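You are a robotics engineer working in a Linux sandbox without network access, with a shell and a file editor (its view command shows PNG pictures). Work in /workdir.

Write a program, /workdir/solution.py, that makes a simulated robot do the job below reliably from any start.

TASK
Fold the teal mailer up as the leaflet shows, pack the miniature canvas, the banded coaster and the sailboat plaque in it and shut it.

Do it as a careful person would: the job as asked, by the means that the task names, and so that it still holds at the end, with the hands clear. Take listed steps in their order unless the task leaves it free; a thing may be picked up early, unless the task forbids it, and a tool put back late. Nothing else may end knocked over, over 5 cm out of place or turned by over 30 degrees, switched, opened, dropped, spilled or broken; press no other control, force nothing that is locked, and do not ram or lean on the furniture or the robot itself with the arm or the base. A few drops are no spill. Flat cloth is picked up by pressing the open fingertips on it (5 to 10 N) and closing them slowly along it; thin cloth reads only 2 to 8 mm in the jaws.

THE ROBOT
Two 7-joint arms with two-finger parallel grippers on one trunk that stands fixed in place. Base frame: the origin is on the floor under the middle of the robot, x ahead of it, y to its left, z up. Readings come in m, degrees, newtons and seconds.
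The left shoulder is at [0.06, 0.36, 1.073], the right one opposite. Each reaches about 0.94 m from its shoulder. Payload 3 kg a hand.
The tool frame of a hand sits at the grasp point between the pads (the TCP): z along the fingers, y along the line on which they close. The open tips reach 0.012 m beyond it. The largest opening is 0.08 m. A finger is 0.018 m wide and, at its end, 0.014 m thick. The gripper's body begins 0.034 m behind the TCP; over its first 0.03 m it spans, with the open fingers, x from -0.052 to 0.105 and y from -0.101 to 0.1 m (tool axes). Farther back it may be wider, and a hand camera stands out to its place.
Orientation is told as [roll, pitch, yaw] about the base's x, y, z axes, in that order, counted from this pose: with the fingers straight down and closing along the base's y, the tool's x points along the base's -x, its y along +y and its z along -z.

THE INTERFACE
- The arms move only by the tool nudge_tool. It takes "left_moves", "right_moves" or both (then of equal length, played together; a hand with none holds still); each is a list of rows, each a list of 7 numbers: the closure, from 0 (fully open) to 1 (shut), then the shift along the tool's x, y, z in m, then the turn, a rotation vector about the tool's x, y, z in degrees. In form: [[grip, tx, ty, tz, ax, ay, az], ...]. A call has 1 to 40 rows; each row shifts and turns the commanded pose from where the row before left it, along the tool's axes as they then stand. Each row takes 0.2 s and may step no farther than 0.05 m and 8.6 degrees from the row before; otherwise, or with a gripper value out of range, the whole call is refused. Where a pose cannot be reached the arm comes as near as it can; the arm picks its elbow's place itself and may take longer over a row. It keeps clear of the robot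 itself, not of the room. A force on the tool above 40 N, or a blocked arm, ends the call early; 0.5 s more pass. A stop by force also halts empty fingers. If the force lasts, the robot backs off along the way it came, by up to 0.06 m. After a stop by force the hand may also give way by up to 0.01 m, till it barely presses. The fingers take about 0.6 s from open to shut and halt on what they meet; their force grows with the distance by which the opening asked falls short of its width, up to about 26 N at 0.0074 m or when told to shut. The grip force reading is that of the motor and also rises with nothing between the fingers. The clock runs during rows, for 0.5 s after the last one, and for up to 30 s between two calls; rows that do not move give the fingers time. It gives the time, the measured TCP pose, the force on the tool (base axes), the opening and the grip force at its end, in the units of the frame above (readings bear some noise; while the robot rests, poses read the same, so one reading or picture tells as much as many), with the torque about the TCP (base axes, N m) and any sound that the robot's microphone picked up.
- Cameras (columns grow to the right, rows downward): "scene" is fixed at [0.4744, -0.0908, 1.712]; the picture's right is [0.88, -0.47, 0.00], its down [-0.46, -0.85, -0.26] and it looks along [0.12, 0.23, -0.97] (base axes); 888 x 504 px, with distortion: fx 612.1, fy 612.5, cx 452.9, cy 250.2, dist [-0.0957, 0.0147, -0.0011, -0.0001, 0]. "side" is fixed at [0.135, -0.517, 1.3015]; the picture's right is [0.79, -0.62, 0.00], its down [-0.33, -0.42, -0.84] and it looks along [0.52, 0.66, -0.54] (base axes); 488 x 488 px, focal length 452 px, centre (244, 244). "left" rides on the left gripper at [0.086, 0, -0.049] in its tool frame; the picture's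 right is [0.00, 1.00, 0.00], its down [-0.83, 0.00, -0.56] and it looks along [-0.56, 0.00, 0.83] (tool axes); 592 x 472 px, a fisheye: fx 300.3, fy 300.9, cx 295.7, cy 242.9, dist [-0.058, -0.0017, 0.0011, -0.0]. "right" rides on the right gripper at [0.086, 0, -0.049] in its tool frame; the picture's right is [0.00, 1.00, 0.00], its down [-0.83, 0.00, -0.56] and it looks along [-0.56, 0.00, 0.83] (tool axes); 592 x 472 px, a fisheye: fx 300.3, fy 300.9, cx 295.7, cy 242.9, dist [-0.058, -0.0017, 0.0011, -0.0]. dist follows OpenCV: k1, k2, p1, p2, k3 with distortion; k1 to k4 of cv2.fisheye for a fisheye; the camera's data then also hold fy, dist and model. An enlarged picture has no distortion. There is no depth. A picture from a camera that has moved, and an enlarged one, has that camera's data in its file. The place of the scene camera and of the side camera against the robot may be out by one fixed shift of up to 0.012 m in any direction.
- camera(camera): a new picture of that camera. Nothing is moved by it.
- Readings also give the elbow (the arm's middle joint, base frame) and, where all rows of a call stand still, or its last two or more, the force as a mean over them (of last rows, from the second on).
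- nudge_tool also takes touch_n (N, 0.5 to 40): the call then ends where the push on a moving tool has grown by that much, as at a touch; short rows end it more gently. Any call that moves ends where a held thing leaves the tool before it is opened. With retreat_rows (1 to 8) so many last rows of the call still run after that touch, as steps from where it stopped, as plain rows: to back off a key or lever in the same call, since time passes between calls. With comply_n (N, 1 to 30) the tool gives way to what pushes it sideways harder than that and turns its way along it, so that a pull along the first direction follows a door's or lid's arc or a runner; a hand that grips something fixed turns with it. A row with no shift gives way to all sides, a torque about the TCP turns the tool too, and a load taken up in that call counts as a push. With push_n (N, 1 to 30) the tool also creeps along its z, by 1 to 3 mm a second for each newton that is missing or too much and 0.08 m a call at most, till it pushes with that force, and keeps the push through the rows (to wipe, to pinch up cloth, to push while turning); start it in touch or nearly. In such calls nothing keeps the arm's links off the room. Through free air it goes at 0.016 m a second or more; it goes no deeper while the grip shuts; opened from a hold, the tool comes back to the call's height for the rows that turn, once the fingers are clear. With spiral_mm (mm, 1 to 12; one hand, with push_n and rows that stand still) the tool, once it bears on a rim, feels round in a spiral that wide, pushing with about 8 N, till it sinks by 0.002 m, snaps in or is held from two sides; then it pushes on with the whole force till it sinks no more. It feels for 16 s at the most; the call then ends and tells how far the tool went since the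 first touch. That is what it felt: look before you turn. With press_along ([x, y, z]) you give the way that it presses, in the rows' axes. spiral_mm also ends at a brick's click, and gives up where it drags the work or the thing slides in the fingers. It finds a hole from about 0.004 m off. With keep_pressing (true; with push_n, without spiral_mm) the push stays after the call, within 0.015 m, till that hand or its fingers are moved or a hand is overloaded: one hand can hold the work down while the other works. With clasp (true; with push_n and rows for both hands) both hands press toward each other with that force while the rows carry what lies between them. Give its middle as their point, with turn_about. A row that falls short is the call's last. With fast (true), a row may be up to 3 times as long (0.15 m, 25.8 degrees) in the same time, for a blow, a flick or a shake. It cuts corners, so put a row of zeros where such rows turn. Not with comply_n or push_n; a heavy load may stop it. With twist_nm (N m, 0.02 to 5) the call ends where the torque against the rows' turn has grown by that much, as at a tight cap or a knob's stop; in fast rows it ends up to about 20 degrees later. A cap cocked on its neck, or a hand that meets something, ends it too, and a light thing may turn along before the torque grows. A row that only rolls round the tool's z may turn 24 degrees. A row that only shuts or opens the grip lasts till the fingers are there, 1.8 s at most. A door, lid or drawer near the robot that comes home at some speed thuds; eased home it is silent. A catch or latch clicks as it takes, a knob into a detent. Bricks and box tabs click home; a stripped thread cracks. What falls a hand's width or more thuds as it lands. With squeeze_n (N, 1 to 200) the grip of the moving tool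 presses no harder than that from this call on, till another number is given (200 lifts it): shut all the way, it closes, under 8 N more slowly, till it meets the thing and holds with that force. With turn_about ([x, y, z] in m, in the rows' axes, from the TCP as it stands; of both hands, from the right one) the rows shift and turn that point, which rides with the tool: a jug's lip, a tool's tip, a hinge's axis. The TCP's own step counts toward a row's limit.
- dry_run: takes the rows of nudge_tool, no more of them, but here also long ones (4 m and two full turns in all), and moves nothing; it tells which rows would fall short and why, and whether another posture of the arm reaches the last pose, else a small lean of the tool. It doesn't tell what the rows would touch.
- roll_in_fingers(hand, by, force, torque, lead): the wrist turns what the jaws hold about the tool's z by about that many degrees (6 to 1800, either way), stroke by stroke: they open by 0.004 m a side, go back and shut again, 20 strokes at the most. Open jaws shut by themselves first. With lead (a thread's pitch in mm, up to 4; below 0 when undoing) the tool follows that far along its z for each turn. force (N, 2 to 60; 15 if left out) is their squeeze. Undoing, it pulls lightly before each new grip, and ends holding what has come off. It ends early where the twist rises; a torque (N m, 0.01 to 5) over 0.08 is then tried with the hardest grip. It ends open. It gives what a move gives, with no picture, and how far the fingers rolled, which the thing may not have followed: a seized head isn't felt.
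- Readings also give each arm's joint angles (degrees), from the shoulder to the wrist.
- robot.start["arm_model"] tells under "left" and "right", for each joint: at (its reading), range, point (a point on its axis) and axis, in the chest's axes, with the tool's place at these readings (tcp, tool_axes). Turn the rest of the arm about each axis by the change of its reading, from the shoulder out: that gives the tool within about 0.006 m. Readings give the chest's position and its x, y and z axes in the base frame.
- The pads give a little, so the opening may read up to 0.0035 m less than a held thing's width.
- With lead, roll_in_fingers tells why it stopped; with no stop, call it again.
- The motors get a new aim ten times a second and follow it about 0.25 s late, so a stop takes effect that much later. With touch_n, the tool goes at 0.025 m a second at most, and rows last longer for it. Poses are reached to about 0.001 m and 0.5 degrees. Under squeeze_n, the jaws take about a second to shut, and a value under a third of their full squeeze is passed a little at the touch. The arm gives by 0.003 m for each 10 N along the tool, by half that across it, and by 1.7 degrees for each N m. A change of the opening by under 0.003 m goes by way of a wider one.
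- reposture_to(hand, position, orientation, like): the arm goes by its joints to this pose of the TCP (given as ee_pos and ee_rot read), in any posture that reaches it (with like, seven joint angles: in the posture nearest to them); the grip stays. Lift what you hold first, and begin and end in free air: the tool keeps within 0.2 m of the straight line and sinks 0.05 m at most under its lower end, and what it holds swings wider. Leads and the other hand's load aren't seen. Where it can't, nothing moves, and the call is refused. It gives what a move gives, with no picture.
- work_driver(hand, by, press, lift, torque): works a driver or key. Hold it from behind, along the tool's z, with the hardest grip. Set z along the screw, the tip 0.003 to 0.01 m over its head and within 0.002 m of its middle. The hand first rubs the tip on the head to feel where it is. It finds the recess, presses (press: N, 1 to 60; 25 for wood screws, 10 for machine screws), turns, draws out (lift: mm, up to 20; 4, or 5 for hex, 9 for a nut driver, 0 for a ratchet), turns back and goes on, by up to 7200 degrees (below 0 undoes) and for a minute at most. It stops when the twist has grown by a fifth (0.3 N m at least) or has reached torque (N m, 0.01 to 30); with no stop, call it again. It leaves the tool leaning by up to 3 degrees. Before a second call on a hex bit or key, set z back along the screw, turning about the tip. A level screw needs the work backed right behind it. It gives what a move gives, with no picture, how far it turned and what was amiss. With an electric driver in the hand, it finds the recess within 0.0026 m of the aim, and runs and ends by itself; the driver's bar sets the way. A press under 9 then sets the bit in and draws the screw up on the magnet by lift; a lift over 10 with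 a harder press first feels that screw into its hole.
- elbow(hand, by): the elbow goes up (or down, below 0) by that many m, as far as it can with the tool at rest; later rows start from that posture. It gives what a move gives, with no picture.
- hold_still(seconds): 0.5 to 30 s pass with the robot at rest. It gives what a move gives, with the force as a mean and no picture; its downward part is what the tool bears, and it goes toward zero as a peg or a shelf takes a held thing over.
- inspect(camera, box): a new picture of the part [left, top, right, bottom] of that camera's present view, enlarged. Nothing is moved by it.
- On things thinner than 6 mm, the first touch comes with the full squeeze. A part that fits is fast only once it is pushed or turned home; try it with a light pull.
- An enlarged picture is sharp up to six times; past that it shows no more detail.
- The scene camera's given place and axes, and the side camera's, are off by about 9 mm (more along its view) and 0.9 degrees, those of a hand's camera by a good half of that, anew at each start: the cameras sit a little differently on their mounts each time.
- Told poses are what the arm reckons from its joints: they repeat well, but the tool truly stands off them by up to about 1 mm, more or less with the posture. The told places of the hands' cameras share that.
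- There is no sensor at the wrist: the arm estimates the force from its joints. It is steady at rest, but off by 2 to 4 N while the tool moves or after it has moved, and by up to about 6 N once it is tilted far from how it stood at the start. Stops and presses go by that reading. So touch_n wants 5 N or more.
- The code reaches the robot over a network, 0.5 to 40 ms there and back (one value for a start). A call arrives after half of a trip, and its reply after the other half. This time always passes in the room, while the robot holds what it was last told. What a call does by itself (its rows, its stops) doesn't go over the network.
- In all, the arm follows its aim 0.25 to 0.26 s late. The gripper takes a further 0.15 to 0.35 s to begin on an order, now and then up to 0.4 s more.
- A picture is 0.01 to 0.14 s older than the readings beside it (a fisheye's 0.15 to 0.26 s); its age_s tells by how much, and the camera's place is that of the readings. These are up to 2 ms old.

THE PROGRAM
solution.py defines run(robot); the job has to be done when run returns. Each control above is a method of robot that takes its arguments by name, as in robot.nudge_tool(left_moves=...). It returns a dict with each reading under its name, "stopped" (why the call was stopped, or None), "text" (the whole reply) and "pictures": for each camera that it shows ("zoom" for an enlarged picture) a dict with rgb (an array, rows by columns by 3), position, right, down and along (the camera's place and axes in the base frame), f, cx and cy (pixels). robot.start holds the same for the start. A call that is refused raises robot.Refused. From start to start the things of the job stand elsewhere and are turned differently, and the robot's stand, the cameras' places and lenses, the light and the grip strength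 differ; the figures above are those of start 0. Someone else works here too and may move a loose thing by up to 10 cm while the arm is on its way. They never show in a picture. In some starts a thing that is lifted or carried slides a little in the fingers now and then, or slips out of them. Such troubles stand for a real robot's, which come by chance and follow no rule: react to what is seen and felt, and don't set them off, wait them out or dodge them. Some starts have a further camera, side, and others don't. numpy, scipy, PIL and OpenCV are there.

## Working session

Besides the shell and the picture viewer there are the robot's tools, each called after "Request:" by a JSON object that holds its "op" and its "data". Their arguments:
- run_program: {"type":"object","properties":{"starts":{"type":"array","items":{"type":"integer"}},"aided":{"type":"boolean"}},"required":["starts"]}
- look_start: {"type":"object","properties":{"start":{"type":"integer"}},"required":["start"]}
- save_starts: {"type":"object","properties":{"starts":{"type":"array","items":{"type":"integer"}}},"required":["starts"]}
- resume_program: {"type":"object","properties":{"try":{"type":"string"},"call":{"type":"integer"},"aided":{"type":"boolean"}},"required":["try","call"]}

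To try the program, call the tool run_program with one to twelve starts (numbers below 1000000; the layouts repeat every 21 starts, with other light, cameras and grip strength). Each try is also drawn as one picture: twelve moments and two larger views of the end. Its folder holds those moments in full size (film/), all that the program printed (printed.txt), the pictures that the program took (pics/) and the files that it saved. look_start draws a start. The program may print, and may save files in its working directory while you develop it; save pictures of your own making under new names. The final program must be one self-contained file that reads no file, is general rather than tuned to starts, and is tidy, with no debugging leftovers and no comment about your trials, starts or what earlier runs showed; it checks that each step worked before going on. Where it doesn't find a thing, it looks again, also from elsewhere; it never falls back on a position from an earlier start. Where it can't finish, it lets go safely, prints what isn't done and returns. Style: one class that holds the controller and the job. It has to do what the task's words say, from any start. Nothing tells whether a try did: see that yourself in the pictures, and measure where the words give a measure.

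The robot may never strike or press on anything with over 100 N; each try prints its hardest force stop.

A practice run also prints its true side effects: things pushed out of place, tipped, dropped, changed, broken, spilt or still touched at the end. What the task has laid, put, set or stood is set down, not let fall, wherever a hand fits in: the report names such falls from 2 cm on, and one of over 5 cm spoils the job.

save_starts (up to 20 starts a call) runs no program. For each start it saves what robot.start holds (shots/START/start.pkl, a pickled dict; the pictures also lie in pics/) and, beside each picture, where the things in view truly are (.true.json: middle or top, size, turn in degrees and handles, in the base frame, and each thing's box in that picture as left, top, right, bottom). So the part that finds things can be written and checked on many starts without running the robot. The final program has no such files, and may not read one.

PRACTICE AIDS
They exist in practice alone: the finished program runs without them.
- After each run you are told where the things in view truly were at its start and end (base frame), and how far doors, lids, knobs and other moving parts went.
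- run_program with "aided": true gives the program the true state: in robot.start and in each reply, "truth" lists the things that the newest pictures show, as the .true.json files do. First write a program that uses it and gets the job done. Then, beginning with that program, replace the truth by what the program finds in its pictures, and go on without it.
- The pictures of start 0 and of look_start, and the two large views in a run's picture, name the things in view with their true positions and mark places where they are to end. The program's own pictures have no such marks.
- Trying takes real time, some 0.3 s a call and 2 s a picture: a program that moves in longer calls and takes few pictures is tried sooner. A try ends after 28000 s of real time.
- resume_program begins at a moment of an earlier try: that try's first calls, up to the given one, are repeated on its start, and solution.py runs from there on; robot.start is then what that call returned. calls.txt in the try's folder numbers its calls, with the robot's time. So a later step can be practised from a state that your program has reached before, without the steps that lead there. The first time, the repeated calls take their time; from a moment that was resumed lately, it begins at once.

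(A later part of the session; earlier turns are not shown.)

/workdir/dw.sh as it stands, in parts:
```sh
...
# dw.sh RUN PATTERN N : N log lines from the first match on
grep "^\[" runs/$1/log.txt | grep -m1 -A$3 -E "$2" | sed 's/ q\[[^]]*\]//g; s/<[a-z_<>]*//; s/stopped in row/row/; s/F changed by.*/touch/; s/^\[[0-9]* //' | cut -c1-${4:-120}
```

Request:
{"op": "run_program", "data": {"starts": [66,67,68,69,70,71,72,74], "aided": true}}

```text
start 66: the program ran to its end; ended at 714 s after 465 calls; force stops 0; side effects: none; picture: runs/117_start66/film.png
truly, at the start (base frame, m): teal mailer middle [0.465, 0.126, 0.741], turned 26.0 degrees; miniature canvas middle [0.7, -0.064, 0.748], turned 99.0 degrees; teal mailer inside top [0.464, 0.13, 0.743], turned 26.0 degrees; banded coaster middle [0.594, -0.056, 0.748], turned 111.0 degrees; sailboat plaque middle [0.509, -0.135, 0.749], turned -11.0 degrees; teal mailer right back ear middle [0.532, 0.252, 0.741], turned to 0.0 degrees (shut 90.0, open 0.0); teal mailer back wall middle [0.428, 0.203, 0.741], turned to -0.0 degrees (shut 90.0, open 0.0); teal mailer right lid wing middle [0.483, 0.324, 0.741], turned to 0.0 degrees (shut 90.0, open 0.0); teal mailer lid middle [0.391, 0.278, 0.741], turned to -0.0 degrees (shut 90.0, open 0.0); teal mailer right outer wall middle [0.575, 0.18, 0.741], turned to -0.0 degrees (shut 90.0, open 0.0); teal mailer right wall top middle [0.605, 0.194, 0.741], turned to 0.0 degrees (shut 90.0, open 0.0); teal mailer tuck flap middle [0.356, 0.35, 0.741], turned to -0.0 degrees (shut 90.0, open 0.0); teal mailer right inner wall middle [0.633, 0.208, 0.741], turned to 0.0 degrees (shut 90.0, open 0.0); teal mailer left lid wing middle [0.298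, 0.234, 0.741], turned to 0.0 degrees (shut 90.0, open 0.0); teal mailer left back ear middle [0.325, 0.151, 0.741], turned to 0.0 degrees (shut 90.0, open 0.0); teal mailer right front ear middle [0.606, 0.101, 0.741], turned to -0.0 degrees (shut 90.0, open 0.0)
truly, at the end (base frame, m): teal mailer middle [0.5, 0.068, 0.741], turned -92.0 degrees; miniature canvas middle [0.507, 0.107, 0.751], turned -1.0 degrees; teal mailer inside top [0.504, 0.068, 0.743], turned -92.0 degrees; banded coaster middle [0.523, 0.027, 0.751], turned 113.0 degrees; sailboat plaque middle [0.476, 0.038, 0.752], turned -91.0 degrees; holed disc middle [0.585, 0.509, 0.75], turned -90.0 degrees; spacer tube middle [0.42, 0.588, 0.787], turned -90.0 degrees; top knob middle [0.42, 0.514, 0.76], turned -90.0 degrees; cast iron foot middle [0.565, 0.662, 0.819], turned -90.0 degrees; brush carousel leaflet middle [0.848, 0.662, 0.873], turned -90.0 degrees; ball ring middle [0.42, 0.662, 0.76], turned -90.0 degrees; teal mailer left wall top middle [0.503, 0.158, 0.8], turned to 87.3 degrees (shut 90.0, open 0.0); peg board middle [0.42, 0.662, 0.753], turned -90.0 degrees; teal mailer left back ear middle [0.534, 0.157, 0.769], turned to 89.5 degrees (shut 90.0, open 0.0); teal mailer left outer wall middle [0.503, 0.161, 0.771], turned to 89.5 degrees (shut 90.0, open 0.0); teal mailer left inner wall middle [0.503, 0.154, 0.771], turned to 92.0 degrees (shut 90.0, open 0.0)
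truly, parts that move: teal mailer right back ear turns from 90 (shut) to 0 (open) degrees: 0 at the start, 0 to 132.6 on the way, 89.5 at the end; teal mailer back wall turns from 90 (shut) to 0 (open) degrees: -0 at the start, -0 to 91.4 on the way, 90.9 at the end; teal mailer right lid wing turns from 90 (shut) to 0 (open) degrees: 0 at the start, -5.3 to 172 on the way, 103.2 at the end; teal mailer lid turns from 90 (shut) to 0 (open) degrees: -0 at the start, -0.1 to 91.6 on the way, 91.6 at the end; teal mailer right outer wall turns from 90 (shut) to 0 (open) degrees: -0 at the start, -1.9 to 90.5 on the way, 89.6 at the end; teal mailer right wall top turns from 90 (shut) to 0 (open) degrees: 0 at the start, -0.5 to 80.8 on the way, 79.6 at the end; teal mailer tuck flap turns from 90 (shut) to 0 (open) degrees: -0 at the start, -0 to 109.8 on the way, 88 at the end; teal mailer right inner wall turns from 90 (shut) to 0 (open) degrees: 0 at the start, 0 to 124.8 on the way, 99.6 at the end
OK 714

start 67: the program ran to its end; ended at 674 s after 453 calls; force stops 1, the hardest at 40 N; side effects: none; picture: runs/117_start67/film.png
truly, at the start (base frame, m): teal mailer middle [0.405, 0.165, 0.741], turned -60.0 degrees; miniature canvas middle [0.628, 0.031, 0.748], turned 78.0 degrees; teal mailer inside top [0.408, 0.167, 0.743], turned -60.0 degrees; banded coaster middle [0.694, -0.065, 0.748], turned -171.0 degrees; sailboat plaque middle [0.433, -0.156, 0.749], turned 130.0 degrees; teal mailer left back ear middle [0.421, 0.306, 0.741], turned to 0.0 degrees (shut 90.0, open 0.0); teal mailer left lid wing middle [0.501, 0.339, 0.741], turned to 0.0 degrees (shut 90.0, open 0.0); teal mailer back wall middle [0.479, 0.208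, 0.741], turned to -0.0 degrees (shut 90.0, open 0.0); teal mailer left outer wall middle [0.344, 0.271, 0.741], turned to -0.0 degrees (shut 90.0, open 0.0); teal mailer lid middle [0.552, 0.249, 0.741], turned to -0.0 degrees (shut 90.0, open 0.0); teal mailer left wall top middle [0.328, 0.299, 0.741], turned to 0.0 degrees (shut 90.0, open 0.0); teal mailer left inner wall middle [0.312, 0.327, 0.741], turned to 0.0 degrees (shut 90.0, open 0.0); top knob middle [0.37, 0.464, 0.76], turned -90.0 degrees; teal mailer tuck flap middle [0.621, 0.289, 0.741], turned to -0.0 degrees (shut 90.0, open 0.0); teal mailer left front ear middle [0.275, 0.223, 0.741], turned to -0.0 degrees (shut 90.0, open 0.0); teal mailer front wall middle [0.331, 0.123, 0.741], turned to 0.0 degrees (shut 90.0, open 0.0)
truly, at the end (base frame, m): teal mailer middle [0.542, 0.112, 0.741], turned -96.0 degrees; miniature canvas middle [0.534, 0.147, 0.751], turned -16.0 degrees; teal mailer inside top [0.546, 0.112, 0.743], turned -96.0 degrees; banded coaster middle [0.556, 0.069, 0.751], turned -178.0 degrees; sailboat plaque middle [0.511, 0.082, 0.752], turned 79.0 degrees; teal mailer left lid wing middle [0.552, 0.192, 0.818], turned to 94.4 degrees (shut 90.0, open 0.0); teal mailer right lid wing middle [0.537, 0.035, 0.818], turned to 103.1 degrees (shut 90.0, open 0.0); teal mailer left wall top middle [0.551, 0.202, 0.8], turned to 90.5 degrees (shut 90.0, open 0.0); teal mailer right wall top middle [0.533, 0.023, 0.8], turned to 87.7 degrees (shut 90.0, open 0.0); teal mailer tuck flap middle [0.49, 0.118, 0.869], turned to 36.8 degrees (shut 90.0, open 0.0); teal mailer left front ear middle [0.519, 0.205, 0.77], turned to 89.5 degrees (shut 90.0, open 0.0); teal mailer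 left outer wall middle [0.551, 0.205, 0.771], turned to 89.5 degrees (shut 90.0, open 0.0); teal mailer right front ear middle [0.501, 0.026, 0.77], turned to 89.5 degrees (shut 90.0, open 0.0); teal mailer left inner wall middle [0.55, 0.198, 0.771], turned to 88.8 degrees (shut 90.0, open 0.0); teal mailer right outer wall middle [0.533, 0.019, 0.771], turned to 89.5 degrees (shut 90.0, open 0.0); teal mailer right inner wall middle [0.533, 0.026, 0.771], turned to 91.6 degrees (shut 90.0, open 0.0)
truly, parts that move: teal mailer left back ear turns from 90 (shut) to 0 (open) degrees: 0 at the start, -0.1 to 134.9 on the way, 89.4 at the end; teal mailer left lid wing turns from 90 (shut) to 0 (open) degrees: 0 at the start, 0 to 172 on the way, 94.4 at the end; teal mailer back wall turns from 90 (shut) to 0 (open) degrees: -0 at the start, -0 to 91.3 on the way, 86 at the end; teal mailer left outer wall turns from 90 (shut) to 0 (open) degrees: -0 at the start, -1.1 to 90.4 on the way, 89.5 at the end; teal mailer lid turns from 90 (shut) to 0 (open) degrees: -0 at the start, -0 to 89.4 on the way, 53.6 at the end; teal mailer left wall top turns from 90 (shut) to 0 (open) degrees: 0 at the start, -1 to 91.5 on the way, 90.5 at the end; teal mailer left inner wall turns from 90 (shut) to 0 (open) degrees: 0 at the start, -0.7 to 108.5 on the way, 88.8 at the end; teal mailer tuck flap turns from 90 (shut) to 0 (open) degrees: -0 at the start, -0.5 to 104.9 on the way, 36.8 at the end
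Trying again: the fingers did not get hold of the front wall.
Trying again: stopped in row 3 (left hand): the force on the tool passed its limit at 40 N (the readings are from after the stop); the commanded pose is now the measured one.
FAILED shut 674 RuntimeError('the lid did not stay shut')

start 68: the program ran to its end; ended at 594 s after 387 calls; force stops 0; side effects: mailer flap is still touched; picture: runs/117_start68/film.png
truly, at the start (base frame, m): teal mailer middle [0.668, 0.042, 0.741], turned -152.0 degrees; miniature canvas middle [0.689, -0.296, 0.748], turned 143.0 degrees; teal mailer inside top [0.67, 0.038, 0.743], turned -152.0 degrees; banded coaster middle [0.58, -0.223, 0.748], turned -61.0 degrees; sailboat plaque middle [0.435, -0.096, 0.749], turned 19.0 degrees; teal mailer right front ear middle [0.527, 0.061, 0.741], turned to -0.0 degrees (shut 90.0, open 0.0); teal mailer front wall middle [0.628, 0.117, 0.741], turned to 0.0 degrees (shut 90.0, open 0.0); teal mailer right outer wall middle [0.56, -0.016, 0.741], turned to -0.0 degrees (shut 90.0, open 0.0); teal mailer right wall top middle [0.532, -0.032, 0.741], turned to 0.0 degrees (shut 90.0, open 0.0); teal mailer right inner wall middle [0.504, -0.047, 0.741], turned to 0.0 degrees (shut 90.0, open 0.0); teal mailer right back ear middle [0.607, -0.087, 0.741], turned to 0.0 degrees (shut 90.0, open 0.0); teal mailer left front ear middle [0.729, 0.17, 0.741], turned to -0.0 degrees (shut 90.0, open 0.0); teal mailer back wall middle [0.709, -0.034, 0.741], turned to -0.0 degrees (shut 90.0, open 0.0); teal mailer right lid wing middle [0.658, -0.157, 0.741], turned to 0.0 degrees (shut 90.0, open 0.0); teal mailer left outer wall middle [0.776, 0.1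, 0.741], turned to -0.0 degrees (shut 90.0, open 0.0); teal mailer left wall top middle [0.804, 0.115, 0.741], turned to 0.0 degrees (shut 90.0, open 0.0)
truly, at the end (base frame, m): teal mailer middle [0.567, -0.008, 0.741], turned -91.0 degrees; miniature canvas middle [0.568, 0.028, 0.751], turned 180.0 degrees; teal mailer inside top [0.571, -0.009, 0.743], turned -91.0 degrees; banded coaster middle [0.587, -0.047, 0.751], turned -66.0 degrees; sailboat plaque middle [0.535, -0.041, 0.752], turned -91.0 degrees; teal mailer tuck flap middle [0.602, -0.009, 0.901], turned to 105.6 degrees (shut 90.0, open 0.0); teal mailer lid middle [0.628, -0.01, 0.854], turned to 8.1 degrees (shut 90.0, open 0.0); teal mailer right lid wing middle [0.606, -0.087, 0.854], turned to 103.4 degrees (shut 90.0, open 0.0); teal mailer left lid wing middle [0.609, 0.072, 0.854], turned to 91.9 degrees (shut 90.0, open 0.0); teal mailer back wall middle [0.627, -0.01, 0.77], turned to 83.6 degrees (shut 90.0, open 0.0); teal mailer right wall top middle [0.565, -0.099, 0.8], turned to 84.3 degrees (shut 90.0, open 0.0); teal mailer left inner wall middle [0.57, 0.103, 0.8], turned to 54.6 degrees (shut 90.0, open 0.0); teal mailer right back ear middle [0.6, -0.099, 0.772], turned to 89.4 degrees (shut 90.0, open 0.0); teal mailer left back ear middle [0.605, 0.086, 0.772], turned to 78.3 degrees (shut 90.0, open 0.0); teal mailer right inner wall middle [0.565, -0.095, 0.772], turned to 95.0 degrees (shut 90.0, open 0.0); teal mailer front wall middle [0.51, -0.007, 0.77], turned to 88.9 degrees (shut 90.0, open 0.0)
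truly, parts that move: teal mailer right front ear turns from 90 (shut) to 0 (open) degrees: -0 at the start, -15.7 to 132.7 on the way, 89.5 at the end; teal mailer front wall turns from 90 (shut) to 0 (open) degrees: 0 at the start, -37.9 to 143.9 on the way, 88.9 at the end; teal mailer right outer wall turns from 90 (shut) to 0 (open) degrees: -0 at the start, -1.9 to 90.5 on the way, 89.5 at the end; teal mailer right wall top turns from 90 (shut) to 0 (open) degrees: 0 at the start, -0.7 to 86.1 on the way, 84.3 at the end; teal mailer right inner wall turns from 90 (shut) to 0 (open) degrees: 0 at the start, -0.2 to 123.3 on the way, 95 at the end; teal mailer right back ear turns from 90 (shut) to 0 (open) degrees: 0 at the start, -0.4 to 132.3 on the way, 89.4 at the end; teal mailer left front ear turns from 90 (shut) to 0 (open) degrees: -0 at the start, -15.7 to 133.7 on the way, 84 at the end; teal mailer back wall turns from 90 (shut) to 0 (open) degrees: -0 at the start, -0.1 to 91.4 on the way, 83.6 at the end
FAILED shut 594 KeyError('tuck')

start 69: the program ran to its end; ended at 664 s after 430 calls; force stops 2, the hardest at 55 N; side effects: mailer left dust is still touched; picture: runs/117_start69/film.png
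truly, at the start (base frame, m): teal mailer middle [0.556, 0.154, 0.741], turned -153.0 degrees; miniature canvas middle [0.71, -0.176, 0.748], turned -135.0 degrees; teal mailer inside top [0.558, 0.151, 0.743], turned -153.0 degrees; banded coaster middle [0.439, -0.198, 0.748], turned -29.0 degrees; sailboat plaque middle [0.554, -0.176, 0.749], turned 71.0 degrees; teal mailer front wall middle [0.518, 0.23, 0.741], turned to 0.0 degrees (shut 90.0, open 0.0); teal mailer right front ear middle [0.415, 0.178, 0.741], turned to -0.0 degrees (shut 90.0, open 0.0); teal mailer back wall middle [0.594, 0.078, 0.741], turned to -0.0 degrees (shut 90.0, open 0.0); teal mailer right outer wall middle [0.446, 0.099, 0.741], turned to -0.0 degrees (shut 90.0, open 0.0); teal mailer left front ear middle [0.621, 0.281, 0.741], turned to -0.0 degrees (shut 90.0, open 0.0); teal mailer left outer wall middle [0.665, 0.209, 0.741], turned to -0.0 degrees (shut 90.0, open 0.0); teal mailer right wall top middle [0.417, 0.085, 0.741], turned to 0.0 degrees (shut 90.0, open 0.0); teal mailer left wall top middle [0.694, 0.224, 0.741], turned to 0.0 degrees (shut 90.0, open 0.0); teal mailer right back ear middle [0.491, 0.027, 0.741], turned to 0.0 degrees (shut 90.0, open 0.0); teal mailer left back ear middle [0.696, 0.13, 0.741], turned to 0.0 degrees (shut 90.0, open 0.0); teal mailer right lid wing middle [0.54, -0.045, 0.741], turned to 0.0 degrees (shut 90.0, open 0.0)
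truly, at the end (base frame, m): teal mailer middle [0.487, 0.061, 0.748], turned -78.0 degrees; miniature canvas middle [0.487, 0.105, 0.757], turned -164.0 degrees; teal mailer inside top [0.491, 0.061, 0.749], turned -78.0 degrees; banded coaster middle [0.521, 0.03, 0.754], turned -20.0 degrees; sailboat plaque middle [0.474, 0.037, 0.761], turned 100.0 degrees; teal mailer left front ear middle [0.44, 0.145, 0.78], turned to 85.3 degrees (shut 90.0, open 0.0); teal mailer front wall middle [0.435, 0.05, 0.783], turned to 89.0 degrees (shut 90.0, open 0.0); teal mailer left inner wall middle [0.472, 0.167, 0.81], turned to 52.6 degrees (shut 90.0, open 0.0); teal mailer left lid wing middle [0.513, 0.146, 0.851], turned to 101.0 degrees (shut 90.0, open 0.0); teal mailer left wall top middle [0.465, 0.192, 0.793], turned to 52.2 degrees (shut 90.0, open 0.0); teal mailer left outer wall middle [0.466, 0.172, 0.769], turned to 46.1 degrees (shut 90.0, open 0.0); teal mailer left back ear middle [0.505, 0.161, 0.774], turned to 79.8 degrees (shut 90.0, open 0.0); teal mailer lid middle [0.55, 0.074, 0.853], turned to 19.0 degrees (shut 90.0, open 0.0); teal mailer tuck flap middle [0.542, 0.072, 0.932], turned to 0.1 degrees (shut 90.0, open 0.0); teal mailer back wall middle [0.548, 0.074, 0.77], turned to 83.2 degrees (shut 90.0, open 0.0); teal mailer right front ear middle [0.477, -0.033, 0.78], turned to 89.5 degrees (shut 90.0, open 0.0)
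truly, parts that move: teal mailer front wall turns from 90 (shut) to 0 (open) degrees: 0 at the start, -36.7 to 142.6 on the way, 89 at the end; teal mailer right front ear turns from 90 (shut) to 0 (open) degrees: -0 at the start, -12.8 to 134.1 on the way, 89.5 at the end; teal mailer back wall turns from 90 (shut) to 0 (open) degrees: -0 at the start, -0 to 91.5 on the way, 83.2 at the end; teal mailer right outer wall turns from 90 (shut) to 0 (open) degrees: -0 at the start, -1.9 to 90.5 on the way, 89.6 at the end; teal mailer left front ear turns from 90 (shut) to 0 (open) degrees: -0 at the start, -12.8 to 134.7 on the way, 85.3 at the end; teal mailer left outer wall turns from 90 (shut) to 0 (open) degrees: -0 at the start, -1.1 to 90.4 on the way, 46.1 at the end; teal mailer right wall top turns from 90 (shut) to 0 (open) degrees: 0 at the start, -0.5 to 81.8 on the way, 81.8 at the end; teal mailer left wall top turns from 90 (shut) to 0 (open) degrees: 0 at the start, -1.7 to 93.6 on the way, 52.2 at the end
Trying again: a wing was not clamped on the lid.
Trying again: stopped in row 3 (left hand): the force on the tool passed its limit at 55 N (the readings are from after the stop); the commanded pose is now the measured one.
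FAILED shut 664 Blocked('stopped in row 3 (left hand): the force on the tool passed its limit at 49 N (the readings are from after the stop); the commanded pose is now the measured one')

start 70: the program ran to its end; ended at 696 s after 477 calls; force stops 0; side effects: none; picture: runs/117_start70/film.png
truly, at the start (base frame, m): teal mailer middle [0.395, 0.149, 0.741], turned -118.0 degrees; miniature canvas middle [0.493, -0.161, 0.748], turned -142.0 degrees; teal mailer inside top [0.398, 0.147, 0.743], turned -118.0 degrees; banded coaster middle [0.552, -0.061, 0.748], turned 154.0 degrees; sailboat plaque middle [0.366, -0.127, 0.749], turned -178.0 degrees; teal mailer right lid wing middle [0.498, -0.021, 0.741], turned to 0.0 degrees (shut 90.0, open 0.0); mailer leaflet middle [0.842, 0.135, 0.873], turned -91.0 degrees; teal mailer right back ear middle [0.416, 0.009, 0.741], turned to 0.0 degrees (shut 90.0, open 0.0); teal mailer left lid wing middle [0.593, 0.162, 0.741], turned to 0.0 degrees (shut 90.0, open 0.0); teal mailer left back ear middle [0.522, 0.212, 0.741], turned to 0.0 degrees (shut 90.0, open 0.0); teal mailer right inner wall middle [0.308, -0.016, 0.741], turned to 0.0 degrees (shut 90.0, open 0.0); teal mailer right wall top middle [0.323, 0.012, 0.741], turned to 0.0 degrees (shut 90.0, open 0.0); teal mailer left inner wall middle [0.481, 0.315, 0.741], turned to 0.0 degrees (shut 90.0, open 0.0); teal mailer tuck flap middle [0.616, 0.034, 0.741], turned to -0.0 degrees (shut 90.0, open 0.0); teal mailer left wall top middle [0.466, 0.287, 0.741], turned to 0.0 degrees (shut 90.0, open 0.0); teal mailer right outer wall middle [0.338, 0.041, 0.741], turned to -0.0 degrees (shut 90.0, open 0.0)
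truly, at the end (base frame, m): teal mailer middle [0.501, 0.07, 0.741], turned -91.0 degrees; miniature canvas middle [0.503, 0.107, 0.751], turned -179.0 degrees; teal mailer inside top [0.505, 0.07, 0.743], turned -91.0 degrees; banded coaster middle [0.526, 0.029, 0.751], turned 151.0 degrees; sailboat plaque middle [0.472, 0.037, 0.752], turned 90.0 degrees; holed disc middle [0.535, 0.459, 0.75], turned -90.0 degrees; brush carousel leaflet middle [0.798, 0.612, 0.873], turned -90.0 degrees; cast iron foot middle [0.515, 0.612, 0.819], turned -90.0 degrees; spacer tube middle [0.37, 0.538, 0.787], turned -90.0 degrees; top knob middle [0.37, 0.464, 0.76], turned -90.0 degrees; ball ring middle [0.37, 0.612, 0.76], turned -90.0 degrees; teal mailer left wall top middle [0.503, 0.16, 0.8], turned to 86.7 degrees (shut 90.0, open 0.0); peg board middle [0.37, 0.612, 0.753], turned -90.0 degrees; teal mailer left back ear middle [0.535, 0.159, 0.77], turned to 89.5 degrees (shut 90.0, open 0.0); teal mailer left outer wall middle [0.503, 0.163, 0.771], turned to 89.5 degrees (shut 90.0, open 0.0); teal mailer left inner wall middle [0.503, 0.156, 0.771], turned to 92.6 degrees (shut 90.0, open 0.0)
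truly, parts that move: teal mailer right lid wing turns from 90 (shut) to 0 (open) degrees: 0 at the start, -5.7 to 172 on the way, 103.1 at the end; teal mailer right back ear turns from 90 (shut) to 0 (open) degrees: 0 at the start, 0 to 132.4 on the way, 89.5 at the end; teal mailer left lid wing turns from 90 (shut) to 0 (open) degrees: 0 at the start, 0 to 172 on the way, 93.6 at the end; teal mailer left back ear turns from 90 (shut) to 0 (open) degrees: 0 at the start, -0.2 to 131.3 on the way, 89.5 at the end; teal mailer right inner wall turns from 90 (shut) to 0 (open) degrees: 0 at the start, 0 to 124.2 on the way, 94.1 at the end; teal mailer right wall top turns from 90 (shut) to 0 (open) degrees: 0 at the start, -0.5 to 87.4 on the way, 85.1 at the end; teal mailer left inner wall turns from 90 (shut) to 0 (open) degrees: 0 at the start, -0.8 to 107.1 on the way, 92.6 at the end; teal mailer tuck flap turns from 90 (shut) to 0 (open) degrees: -0 at the start, -0 to 107.3 on the way, 86 at the end
OK 696

start 71: the program ran to its end; ended at 636 s after 427 calls; force stops 1, the hardest at 40 N; side effects: none; picture: runs/117_start71/film.png
truly, at the start (base frame, m): teal mailer middle [0.504, 0.18, 0.741], turned -89.0 degrees; miniature canvas middle [0.714, -0.089, 0.748], turned -118.0 degrees; teal mailer inside top [0.508, 0.181, 0.743], turned -89.0 degrees; banded coaster middle [0.514, -0.156, 0.748], turned 57.0 degrees; sailboat plaque middle [0.439, -0.141, 0.749], turned -77.0 degrees; teal mailer left back ear middle [0.586, 0.297, 0.741], turned to 0.0 degrees (shut 90.0, open 0.0); teal mailer left lid wing middle [0.672, 0.286, 0.741], turned to 0.0 degrees (shut 90.0, open 0.0); teal mailer back wall middle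 [0.589, 0.182, 0.741], turned to -0.0 degrees (shut 90.0, open 0.0); teal mailer lid middle [0.673, 0.183, 0.741], turned to -0.0 degrees (shut 90.0, open 0.0); teal mailer left outer wall middle [0.502, 0.303, 0.741], turned to -0.0 degrees (shut 90.0, open 0.0); teal mailer tuck flap middle [0.753, 0.184, 0.741], turned to -0.0 degrees (shut 90.0, open 0.0); teal mailer left wall top middle [0.501, 0.335, 0.741], turned to 0.0 degrees (shut 90.0, open 0.0); teal mailer left inner wall middle [0.501, 0.367, 0.741], turned to 0.0 degrees (shut 90.0, open 0.0); teal mailer right lid wing middle [0.676, 0.08, 0.741], turned to 0.0 degrees (shut 90.0, open 0.0); teal mailer right back ear middle [0.59, 0.067, 0.741], turned to 0.0 degrees (shut 90.0, open 0.0); teal mailer left front ear middle [0.418, 0.294, 0.741], turned to -0.0 degrees (shut 90.0, open 0.0)
truly, at the end (base frame, m): teal mailer middle [0.494, 0.07, 0.741], turned -93.0 degrees; miniature canvas middle [0.491, 0.105, 0.751], turned -180.0 degrees; teal mailer inside top [0.498, 0.07, 0.743], turned -93.0 degrees; banded coaster middle [0.512, 0.029, 0.751], turned 58.0 degrees; sailboat plaque middle [0.462, 0.038, 0.752], turned -92.0 degrees; holed disc middle [0.635, 0.459, 0.75], turned -90.0 degrees; spacer tube middle [0.47, 0.538, 0.787], turned -90.0 degrees; top knob middle [0.47, 0.464, 0.76], turned -90.0 degrees; cast iron foot middle [0.615, 0.612, 0.819], turned -90.0 degrees; ball ring middle [0.47, 0.612, 0.76], turned -90.0 degrees; peg board middle [0.47, 0.612, 0.753], turned -90.0 degrees; teal mailer left wall top middle [0.5, 0.206, 0.784], turned to 53.6 degrees (shut 90.0, open 0.0); bearing washer middle [0.47, 0.686, 0.759], turned -90.0 degrees; teal mailer left inner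 wall middle [0.499, 0.181, 0.802], turned to 53.3 degrees (shut 90.0, open 0.0); brush carousel leaflet middle [0.898, 0.612, 0.873], turned -90.0 degrees; teal mailer left outer wall middle [0.499, 0.185, 0.761], turned to 42.7 degrees (shut 90.0, open 0.0)
truly, parts that move: teal mailer left back ear turns from 90 (shut) to 0 (open) degrees: 0 at the start, -0.1 to 135.1 on the way, 87.2 at the end; teal mailer left lid wing turns from 90 (shut) to 0 (open) degrees: 0 at the start, -0.1 to 172 on the way, 91.1 at the end; teal mailer back wall turns from 90 (shut) to 0 (open) degrees: -0 at the start, -0 to 91.3 on the way, 91.2 at the end; teal mailer lid turns from 90 (shut) to 0 (open) degrees: -0 at the start, -0 to 91.2 on the way, 91.2 at the end; teal mailer left outer wall turns from 90 (shut) to 0 (open) degrees: -0 at the start, -0.9 to 90.4 on the way, 42.7 at the end; teal mailer tuck flap turns from 90 (shut) to 0 (open) degrees: -0 at the start, -0 to 113 on the way, 88.2 at the end; teal mailer left wall top turns from 90 (shut) to 0 (open) degrees: 0 at the start, -1.1 to 94.7 on the way, 53.6 at the end; teal mailer left inner wall turns from 90 (shut) to 0 (open) degrees: 0 at the start, -0.6 to 93.5 on the way, 53.3 at the end
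OK 636

start 72: the program ran to its end; ended at 634 s after 424 calls; force stops 0; side effects: none; picture: runs/117_start72/film.png
truly, at the start (base frame, m): teal mailer middle [0.386, 0.145, 0.741], turned -97.0 degrees; miniature canvas middle [0.359, -0.134, 0.748], turned 41.0 degrees; teal mailer inside top [0.39, 0.144, 0.743], turned -97.0 degrees; banded coaster middle [0.556, -0.099, 0.748], turned 23.0 degrees; sailboat plaque middle [0.49, -0.12, 0.749], turned 89.0 degrees; teal mailer left back ear middle [0.484, 0.248, 0.741], turned to 0.0 degrees (shut 90.0, open 0.0); teal mailer left outer wall middle [0.401, 0.266, 0.741], turned to -0.0 degrees (shut 90.0, open 0.0); teal mailer left wall top middle [0.406, 0.298, 0.741], turned to 0.0 degrees (shut 90.0, open 0.0); teal mailer left inner wall middle [0.41, 0.33, 0.741], turned to 0.0 degrees (shut 90.0, open 0.0); teal mailer left lid wing middle [0.568, 0.225, 0.741], turned to 0.0 degrees (shut 90.0, open 0.0); teal mailer back wall middle [0.471, 0.134, 0.741], turned to -0.0 degrees (shut 90.0, open 0.0); teal mailer left front ear middle [0.317, 0.269, 0.741], turned to -0.0 degrees (shut 90.0, open 0.0); teal mailer lid middle [0.554, 0.123, 0.741], turned to -0.0 degrees (shut 90.0, open 0.0); teal mailer front wall middle [0.301, 0.155, 0.741], turned to 0.0 degrees (shut 90.0, open 0.0); top knob middle [0.37, 0.464, 0.76], turned -90.0 degrees; holed disc middle [0.535, 0.459, 0.75], turned -90.0 degrees
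truly, at the end (base frame, m): teal mailer middle [0.492, 0.075, 0.741], turned -92.0 degrees; miniature canvas middle [0.495, 0.113, 0.751], turned 0.0 degrees; teal mailer inside top [0.496, 0.074, 0.743], turned -92.0 degrees; banded coaster middle [0.514, 0.034, 0.751], turned 24.0 degrees; sailboat plaque middle [0.466, 0.043, 0.752], turned 89.0 degrees; holed disc middle [0.535, 0.459, 0.75], turned -90.0 degrees; brush carousel leaflet middle [0.798, 0.612, 0.873], turned -90.0 degrees; cast iron foot middle [0.515, 0.612, 0.819], turned -90.0 degrees; spacer tube middle [0.37, 0.538, 0.787], turned -90.0 degrees; top knob middle [0.37, 0.464, 0.76], turned -90.0 degrees; ball ring middle [0.37, 0.612, 0.76], turned -90.0 degrees; teal mailer left wall top middle [0.495, 0.165, 0.8], turned to 86.9 degrees (shut 90.0, open 0.0); peg board middle [0.37, 0.612, 0.753], turned -90.0 degrees; teal mailer left back ear middle [0.526, 0.164, 0.769], turned to 89.5 degrees (shut 90.0, open 0.0); teal mailer left outer wall middle [0.495, 0.168, 0.771], turned to 89.5 degrees (shut 90.0, open 0.0); teal mailer left inner wall middle [0.495, 0.161, 0.771], turned to 92.4 degrees (shut 90.0, open 0.0)
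truly, parts that move: teal mailer left back ear turns from 90 (shut) to 0 (open) degrees: 0 at the start, -0.2 to 132.2 on the way, 89.5 at the end; teal mailer left outer wall turns from 90 (shut) to 0 (open) degrees: -0 at the start, -2 to 90.4 on the way, 89.5 at the end; teal mailer left wall top turns from 90 (shut) to 0 (open) degrees: 0 at the start, -0.6 to 92.4 on the way, 86.9 at the end; teal mailer left inner wall turns from 90 (shut) to 0 (open) degrees: 0 at the start, 0 to 109 on the way, 92.4 at the end; teal mailer left lid wing turns from 90 (shut) to 0 (open) degrees: 0 at the start, 0 to 172 on the way, 94 at the end; teal mailer back wall turns from 90 (shut) to 0 (open) degrees: -0 at the start, -0 to 91.5 on the way, 90.8 at the end; teal mailer left front ear turns from 90 (shut) to 0 (open) degrees: -0 at the start, -9.4 to 134.9 on the way, 89.5 at the end; teal mailer lid turns from 90 (shut) to 0 (open) degrees: -0 at the start, -0 to 91.7 on the way, 91.7 at the end
OK 634

start 74: the program ran to its end; ended at 654 s after 444 calls; force stops 0; side effects: none; picture: runs/117_start74/film.png
truly, at the start (base frame, m): teal mailer middle [0.391, 0.138, 0.741], turned -91.0 degrees; miniature canvas middle [0.67, -0.128, 0.748], turned -156.0 degrees; teal mailer inside top [0.395, 0.138, 0.743], turned -91.0 degrees; banded coaster middle [0.64, -0.042, 0.748], turned 84.0 degrees; sailboat plaque middle [0.455, -0.146, 0.749], turned 91.0 degrees; teal mailer left lid wing middle [0.564, 0.237, 0.741], turned to 0.0 degrees (shut 90.0, open 0.0); teal mailer left back ear middle [0.478, 0.251, 0.741], turned to 0.0 degrees (shut 90.0, open 0.0); teal mailer right lid wing middle [0.559, 0.031, 0.741], turned to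 0.0 degrees (shut 90.0, open 0.0); teal mailer lid middle [0.56, 0.134, 0.741], turned to -0.0 degrees (shut 90.0, open 0.0); teal mailer tuck flap middle [0.64, 0.132, 0.741], turned to -0.0 degrees (shut 90.0, open 0.0); teal mailer right back ear middle [0.472, 0.021, 0.741], turned to 0.0 degrees (shut 90.0, open 0.0); teal mailer back wall middle [0.476, 0.136, 0.741], turned to -0.0 degrees (shut 90.0, open 0.0); teal mailer right inner wall middle [0.386, -0.048, 0.741], turned to 0.0 degrees (shut 90.0, open 0.0); teal mailer left outer wall middle [0.394, 0.261, 0.741], turned to -0.0 degrees (shut 90.0, open 0.0); teal mailer left wall top middle [0.394, 0.293, 0.741], turned to 0.0 degrees (shut 90.0, open 0.0); teal mailer right wall top middle [0.387, -0.017, 0.741], turned to 0.0 degrees (shut 90.0, open 0.0)
truly, at the end (base frame, m): teal mailer middle [0.498, 0.079, 0.741], turned -92.0 degrees; miniature canvas middle [0.498, 0.118, 0.751], turned -178.0 degrees; teal mailer inside top [0.502, 0.079, 0.743], turned -92.0 degrees; banded coaster middle [0.518, 0.037, 0.751], turned 76.0 degrees; sailboat plaque middle [0.467, 0.049, 0.752], turned 86.0 degrees; holed disc middle [0.535, 0.459, 0.75], turned -90.0 degrees; brush carousel leaflet middle [0.799, 0.612, 0.873], turned -90.0 degrees; cast iron foot middle [0.515, 0.612, 0.819], turned -90.0 degrees; spacer tube middle [0.37, 0.538, 0.787], turned -90.0 degrees; top knob middle [0.37, 0.464, 0.76], turned -90.0 degrees; teal mailer left wall top middle [0.504, 0.215, 0.784], turned to 53.0 degrees (shut 90.0, open 0.0); teal mailer left inner wall middle [0.502, 0.19, 0.801], turned to 55.9 degrees (shut 90.0, open 0.0); ball ring middle [0.37, 0.612, 0.76], turned -90.0 degrees; teal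 mailer left outer wall middle [0.503, 0.194, 0.761], turned to 42.2 degrees (shut 90.0, open 0.0); teal mailer left back ear middle [0.533, 0.169, 0.769], turned to 86.6 degrees (shut 90.0, open 0.0); peg board middle [0.37, 0.612, 0.753], turned -90.0 degrees
truly, parts that move: teal mailer left lid wing turns from 90 (shut) to 0 (open) degrees: 0 at the start, -1 to 172 on the way, 95.2 at the end; teal mailer left back ear turns from 90 (shut) to 0 (open) degrees: 0 at the start, -0.2 to 132.9 on the way, 86.6 at the end; teal mailer right lid wing turns from 90 (shut) to 0 (open) degrees: 0 at the start, -0.1 to 172 on the way, 103.2 at the end; teal mailer lid turns from 90 (shut) to 0 (open) degrees: -0 at the start, -1.6 to 91.7 on the way, 91.6 at the end; teal mailer tuck flap turns from 90 (shut) to 0 (open) degrees: -0 at the start, -0 to 112.4 on the way, 87.9 at the end; teal mailer right back ear turns from 90 (shut) to 0 (open) degrees: 0 at the start, 0 to 131.9 on the way, 89.5 at the end; teal mailer back wall turns from 90 (shut) to 0 (open) degrees: -0 at the start, -0 to 91.3 on the way, 90.8 at the end; teal mailer right inner wall turns from 90 (shut) to 0 (open) degrees: 0 at the start, 0 to 125 on the way, 98.5 at the end
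OK 654
```

```bash
cd /workdir; for r in 71 74 68 69 70; do echo == $r; awk '/CHECKPOINT fold_sidem1/{f=1} f' runs/117_start$r/log.txt | grep "^\[" | sed 's/ q\[[^]]*\]//g; s/<[a-z_<>]*//; s/stopped in row/row/; s/F changed by.*/touch/; s/^\[[0-9]* //' | grep -m1 -B3 -A16 "let_go_wall" | grep -v "lift\|look" | cut -c1-170; done
```

```text
== 71
#242]   double_wall |L [-1 84 45] F[-1 0 4] op21.0
#243]   stay |L [ 0 85 45] F[1 2 4] op14.2
#244]   double_wall |L [ 0 86 45] F[-1 -2 6] op14.2
#245]   let_go_wall |R [ -61 -126 115] F[ 1 -1 0] op39.8
#246]   stay |L [ 0 86 45] F[-2 -1 2] op20.2
#247]   clamp_wall |L [ 0 89 25] F[-3 -3 8] op21.1
#248]   stay |L [ 0 90 25] F[-4 0 10] op16.5
#249]   stay |L [ 0 90 25] F[-5 -1 10] op17.0
#250]   stay |L [ 2 90 16] F[-5 -2 19] op17.4
#251]   stay |L [ 2 90 16] F[-6 -1 24] op17.4
#252]   stay |L [ 2 90 16] F[-6 0 29] op17.4
#253]   latch |L [ 3 89 16] F[-3 -1 22] op30.6
#260] FIT fold_side True Lo=87(-2) Lt=85(+8) Li=97(+5) Ro=87(-3) Rt=87(+8) x=565 y=111 yaw=1 eRF=86(-3)
#260] CHECKPOINT fold_side1 260 {'x': 564, 'y': 112, 'yaw': 1, 'Lo': 89, 'Lt': 77, 'Li': 92, 'Ro': 90, 'Rt': 80, 'Ri': 100, 'eLF': 89, 'eRF': 90, 'wL': 0, 'wR': -1, 'tuck
#261]   rest |L [ 52 347 281] F[-1 -1 0] op80.0
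#262]   rest |R [ 36 -571 281] F[0 1 3] op79.8
#264] THING coaster [ 514. -159.    0.] [  0.  -3. -57.]
== 74
#258]   double_wall |L [ 0 85 44] F[ 1 -3 3] op20.5
#259]   stay |L [ 0 85 44] F[1 1 5] op14.5
#260]   double_wall |L [ 0 86 44] F[ 2 -3 4] op14.5
#261]   let_go_wall |R [ -63 -128 114] F[1 1 0] op39.9
#262]   stay |L [ 0 87 44] F[-1 -1 3] op20.1
#263]   clamp_wall |L [ 0 90 26] F[ 1 -1 8] op20.8
#264]   stay |L [ 0 90 26] F[-2 1 9] op15.8
#265]   stay |L [ 0 90 26] F[-1 1 9] op16.2
#266]   stay |L [ 1 90 17] F[-2 1 21] op16.2
#267]   stay |L [ 2 90 17] F[-5 1 25] op16.2
#268]   stay |L [ 2 90 17] F[-5 2 30] op16.2
#269]   latch |L [ 2 90 17] F[-1 2 24] op30.0
#276] FIT fold_side True Lo=87(-2) Lt=86(+11) Li=97 Rt=85(+4) Ri=101(+4) x=541 y=87 yaw=-1 eRF=86(-4)
#276] CHECKPOINT fold_side1 276 {'x': 541, 'y': 87, 'yaw': 0, 'Lo': 89, 'Lt': 75, 'Li': 96, 'Ro': 90, 'Rt': 81, 'Ri': 98, 'eLF': 89, 'eLB': 89, 'eRF': 90, 'wL': 0, 'wR': 
#277]   rest |L [ 65 374 279] F[2 0 2] op79.9
#278]   rest |R [ 76 -547 281] F[-2 2 0] op79.9
#280] THING coaster None 
== 68
#239]   double_wall |L [ 0 85 44] F[-2 -3 -1] op21.3
#240]   stay |L [ 1 86 45] F[-1 2 0] op14.6
#241]   double_wall |L [-1 87 44] F[2 0 2] op14.6
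#242]   let_go_wall |R [ -63 -126 115] F[-1 0 -2] op39.8
#243]   stay |L [-1 87 44] F[1 0 3] op20.4
#245]   clamp_wall |L [ 1 89 28] F[-2 -1 7] op20.4
#245]   clamp_wall |L [ 1 89 28] F[-2 -1 7] op20.4
#246]   stay |L [ 1 89 29] F[-2 0 6] op16.2
#247]   stay |L [ 1 90 29] F[-3 0 7] op16.5
#248]   stay |L [ 3 89 17] F[-4 1 21] op17.1
#249]   stay |L [ 3 89 17] F[-8 2 28] op17.1
#250]   stay |L [ 3 88 17] F[-8 2 27] op17.1
#251]   latch |L [ 4 88 17] F[-2 0 21] op30.2
#258] FIT fold_side True Lo=88 Lt=83(+6) Li=97(+4) x=685 y=18 yaw=2
#258] CHECKPOINT fold_side1 258 {'x': 684, 'y': 18, 'yaw': 2, 'Lo': 89, 'Lt': 77, 'Li': 93, 'Ro': 90, 'Rt': 84, 'Ri': 95, 'eLF': 89, 'eLB': 89, 'eRF': 90, 'wL': 0, 'wR': 
#259]   rest |L [-60 445 281] F[ 0 -2 1] op80.1
#260]   rest |R [ -92 -474 281] F[-1 0 -1] op79.8
== 69
#260]   double_wall |L [-1 86 43] F[1 4 1] op16.3
#261]   stay |L [ 0 86 44] F[0 4 1] op14.4
#262]   double_wall |L [ 0 87 44] F[0 3 0] op14.4
#263]   let_go_wall |R [ -62 -126 115] F[-1 2 -2] op40.0
#264]   stay |L [ 0 86 44] F[-1 0 -1] op20.4
#265]   clamp_wall |L [ 0 87 42] F[-2 -1 0] op20.0 row 5 (left hand): touch
#266]   stay |L [ 0 86 43] F[-2 0 2] op14.1
#267]   stay |L [ 0 87 42] F[-3 0 -1] op20.4
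#268]   clamp_wall |L [ 0 87 42] F[-3 1 0] op20.4 row 4 (left hand): touch
#269]   stay |L [-1 87 43] F[-3 -1 2] op13.7
#270]   stay |L [-1 87 42] F[-3 1 2] op20.4
#271]   clamp_wall |L [ 0 87 42] F[-2 1 -1] op20.4 row 3 (left hand): touch
#272]   stay |L [-1 86 43] F[-5 0 7] op13.3
#273]   stay |L [-1 87 43] F[-4 -2 3] op13.7
#274]   stay |L [ 2 86 19] F[-5 -1 12] op17.8
#275]   stay |L [ 2 85 16] F[-10 2 24] op18.1
#276]   stay |L [ 3 85 16] F[-12 1 30] op18.1
#277]   latch |L [ 3 86 17] F[-6 0 22] op30.0
== 70
#298]   stay |L [ 0 84 45] F[2 1 3] op14.9
#298]   stay |L [ 0 84 45] F[2 1 3] op14.9
#299]   double_wall |L [ 0 86 45] F[ 2 -3 2] op14.6
#300]   let_go_wall |R [ -62 -127 115] F[1 2 0] op39.7
#301]   stay |L [-1 87 45] F[ 1 -1 -1] op20.1
#302]   clamp_wall |L [-1 88 42] F[ 1 -1 0] op20.1 row 3 (left hand): touch
#303]   stay |L [ 0 87 43] F[ 0 -2 2] op13.6
#304]   stay |L [-1 88 42] F[0 0 1] op20.1
#305]   clamp_wall |L [-1 87 42] F[-1 0 1] op20.1 row 4 (left hand): touch
#306]   stay |L [-1 87 43] F[ 1 -2 1] op12.4
#307]   stay |L [-1 88 43] F[ 0 -1 1] op19.8
#308]   clamp_wall |L [ 0 89 25] F[-1 -2 4] op20.1
#309]   stay |L [ 0 90 25] F[ 1 -3 6] op9.0
#310]   stay |L [ 0 89 25] F[ 0 -2 6] op9.3
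#311]   stay |L [ 1 89 16] F[-5 0 23] op9.6 heard: click, click
#312]   latch |L [ 1 89 15] F[-2 -1 14] op30.4
#319] FIT fold_side True Lo=87(-2) Lt=86 Li=97(+4) Ro=89 Rt=89(+3) Ri=99(+5) x=551 y=115 yaw=2
```

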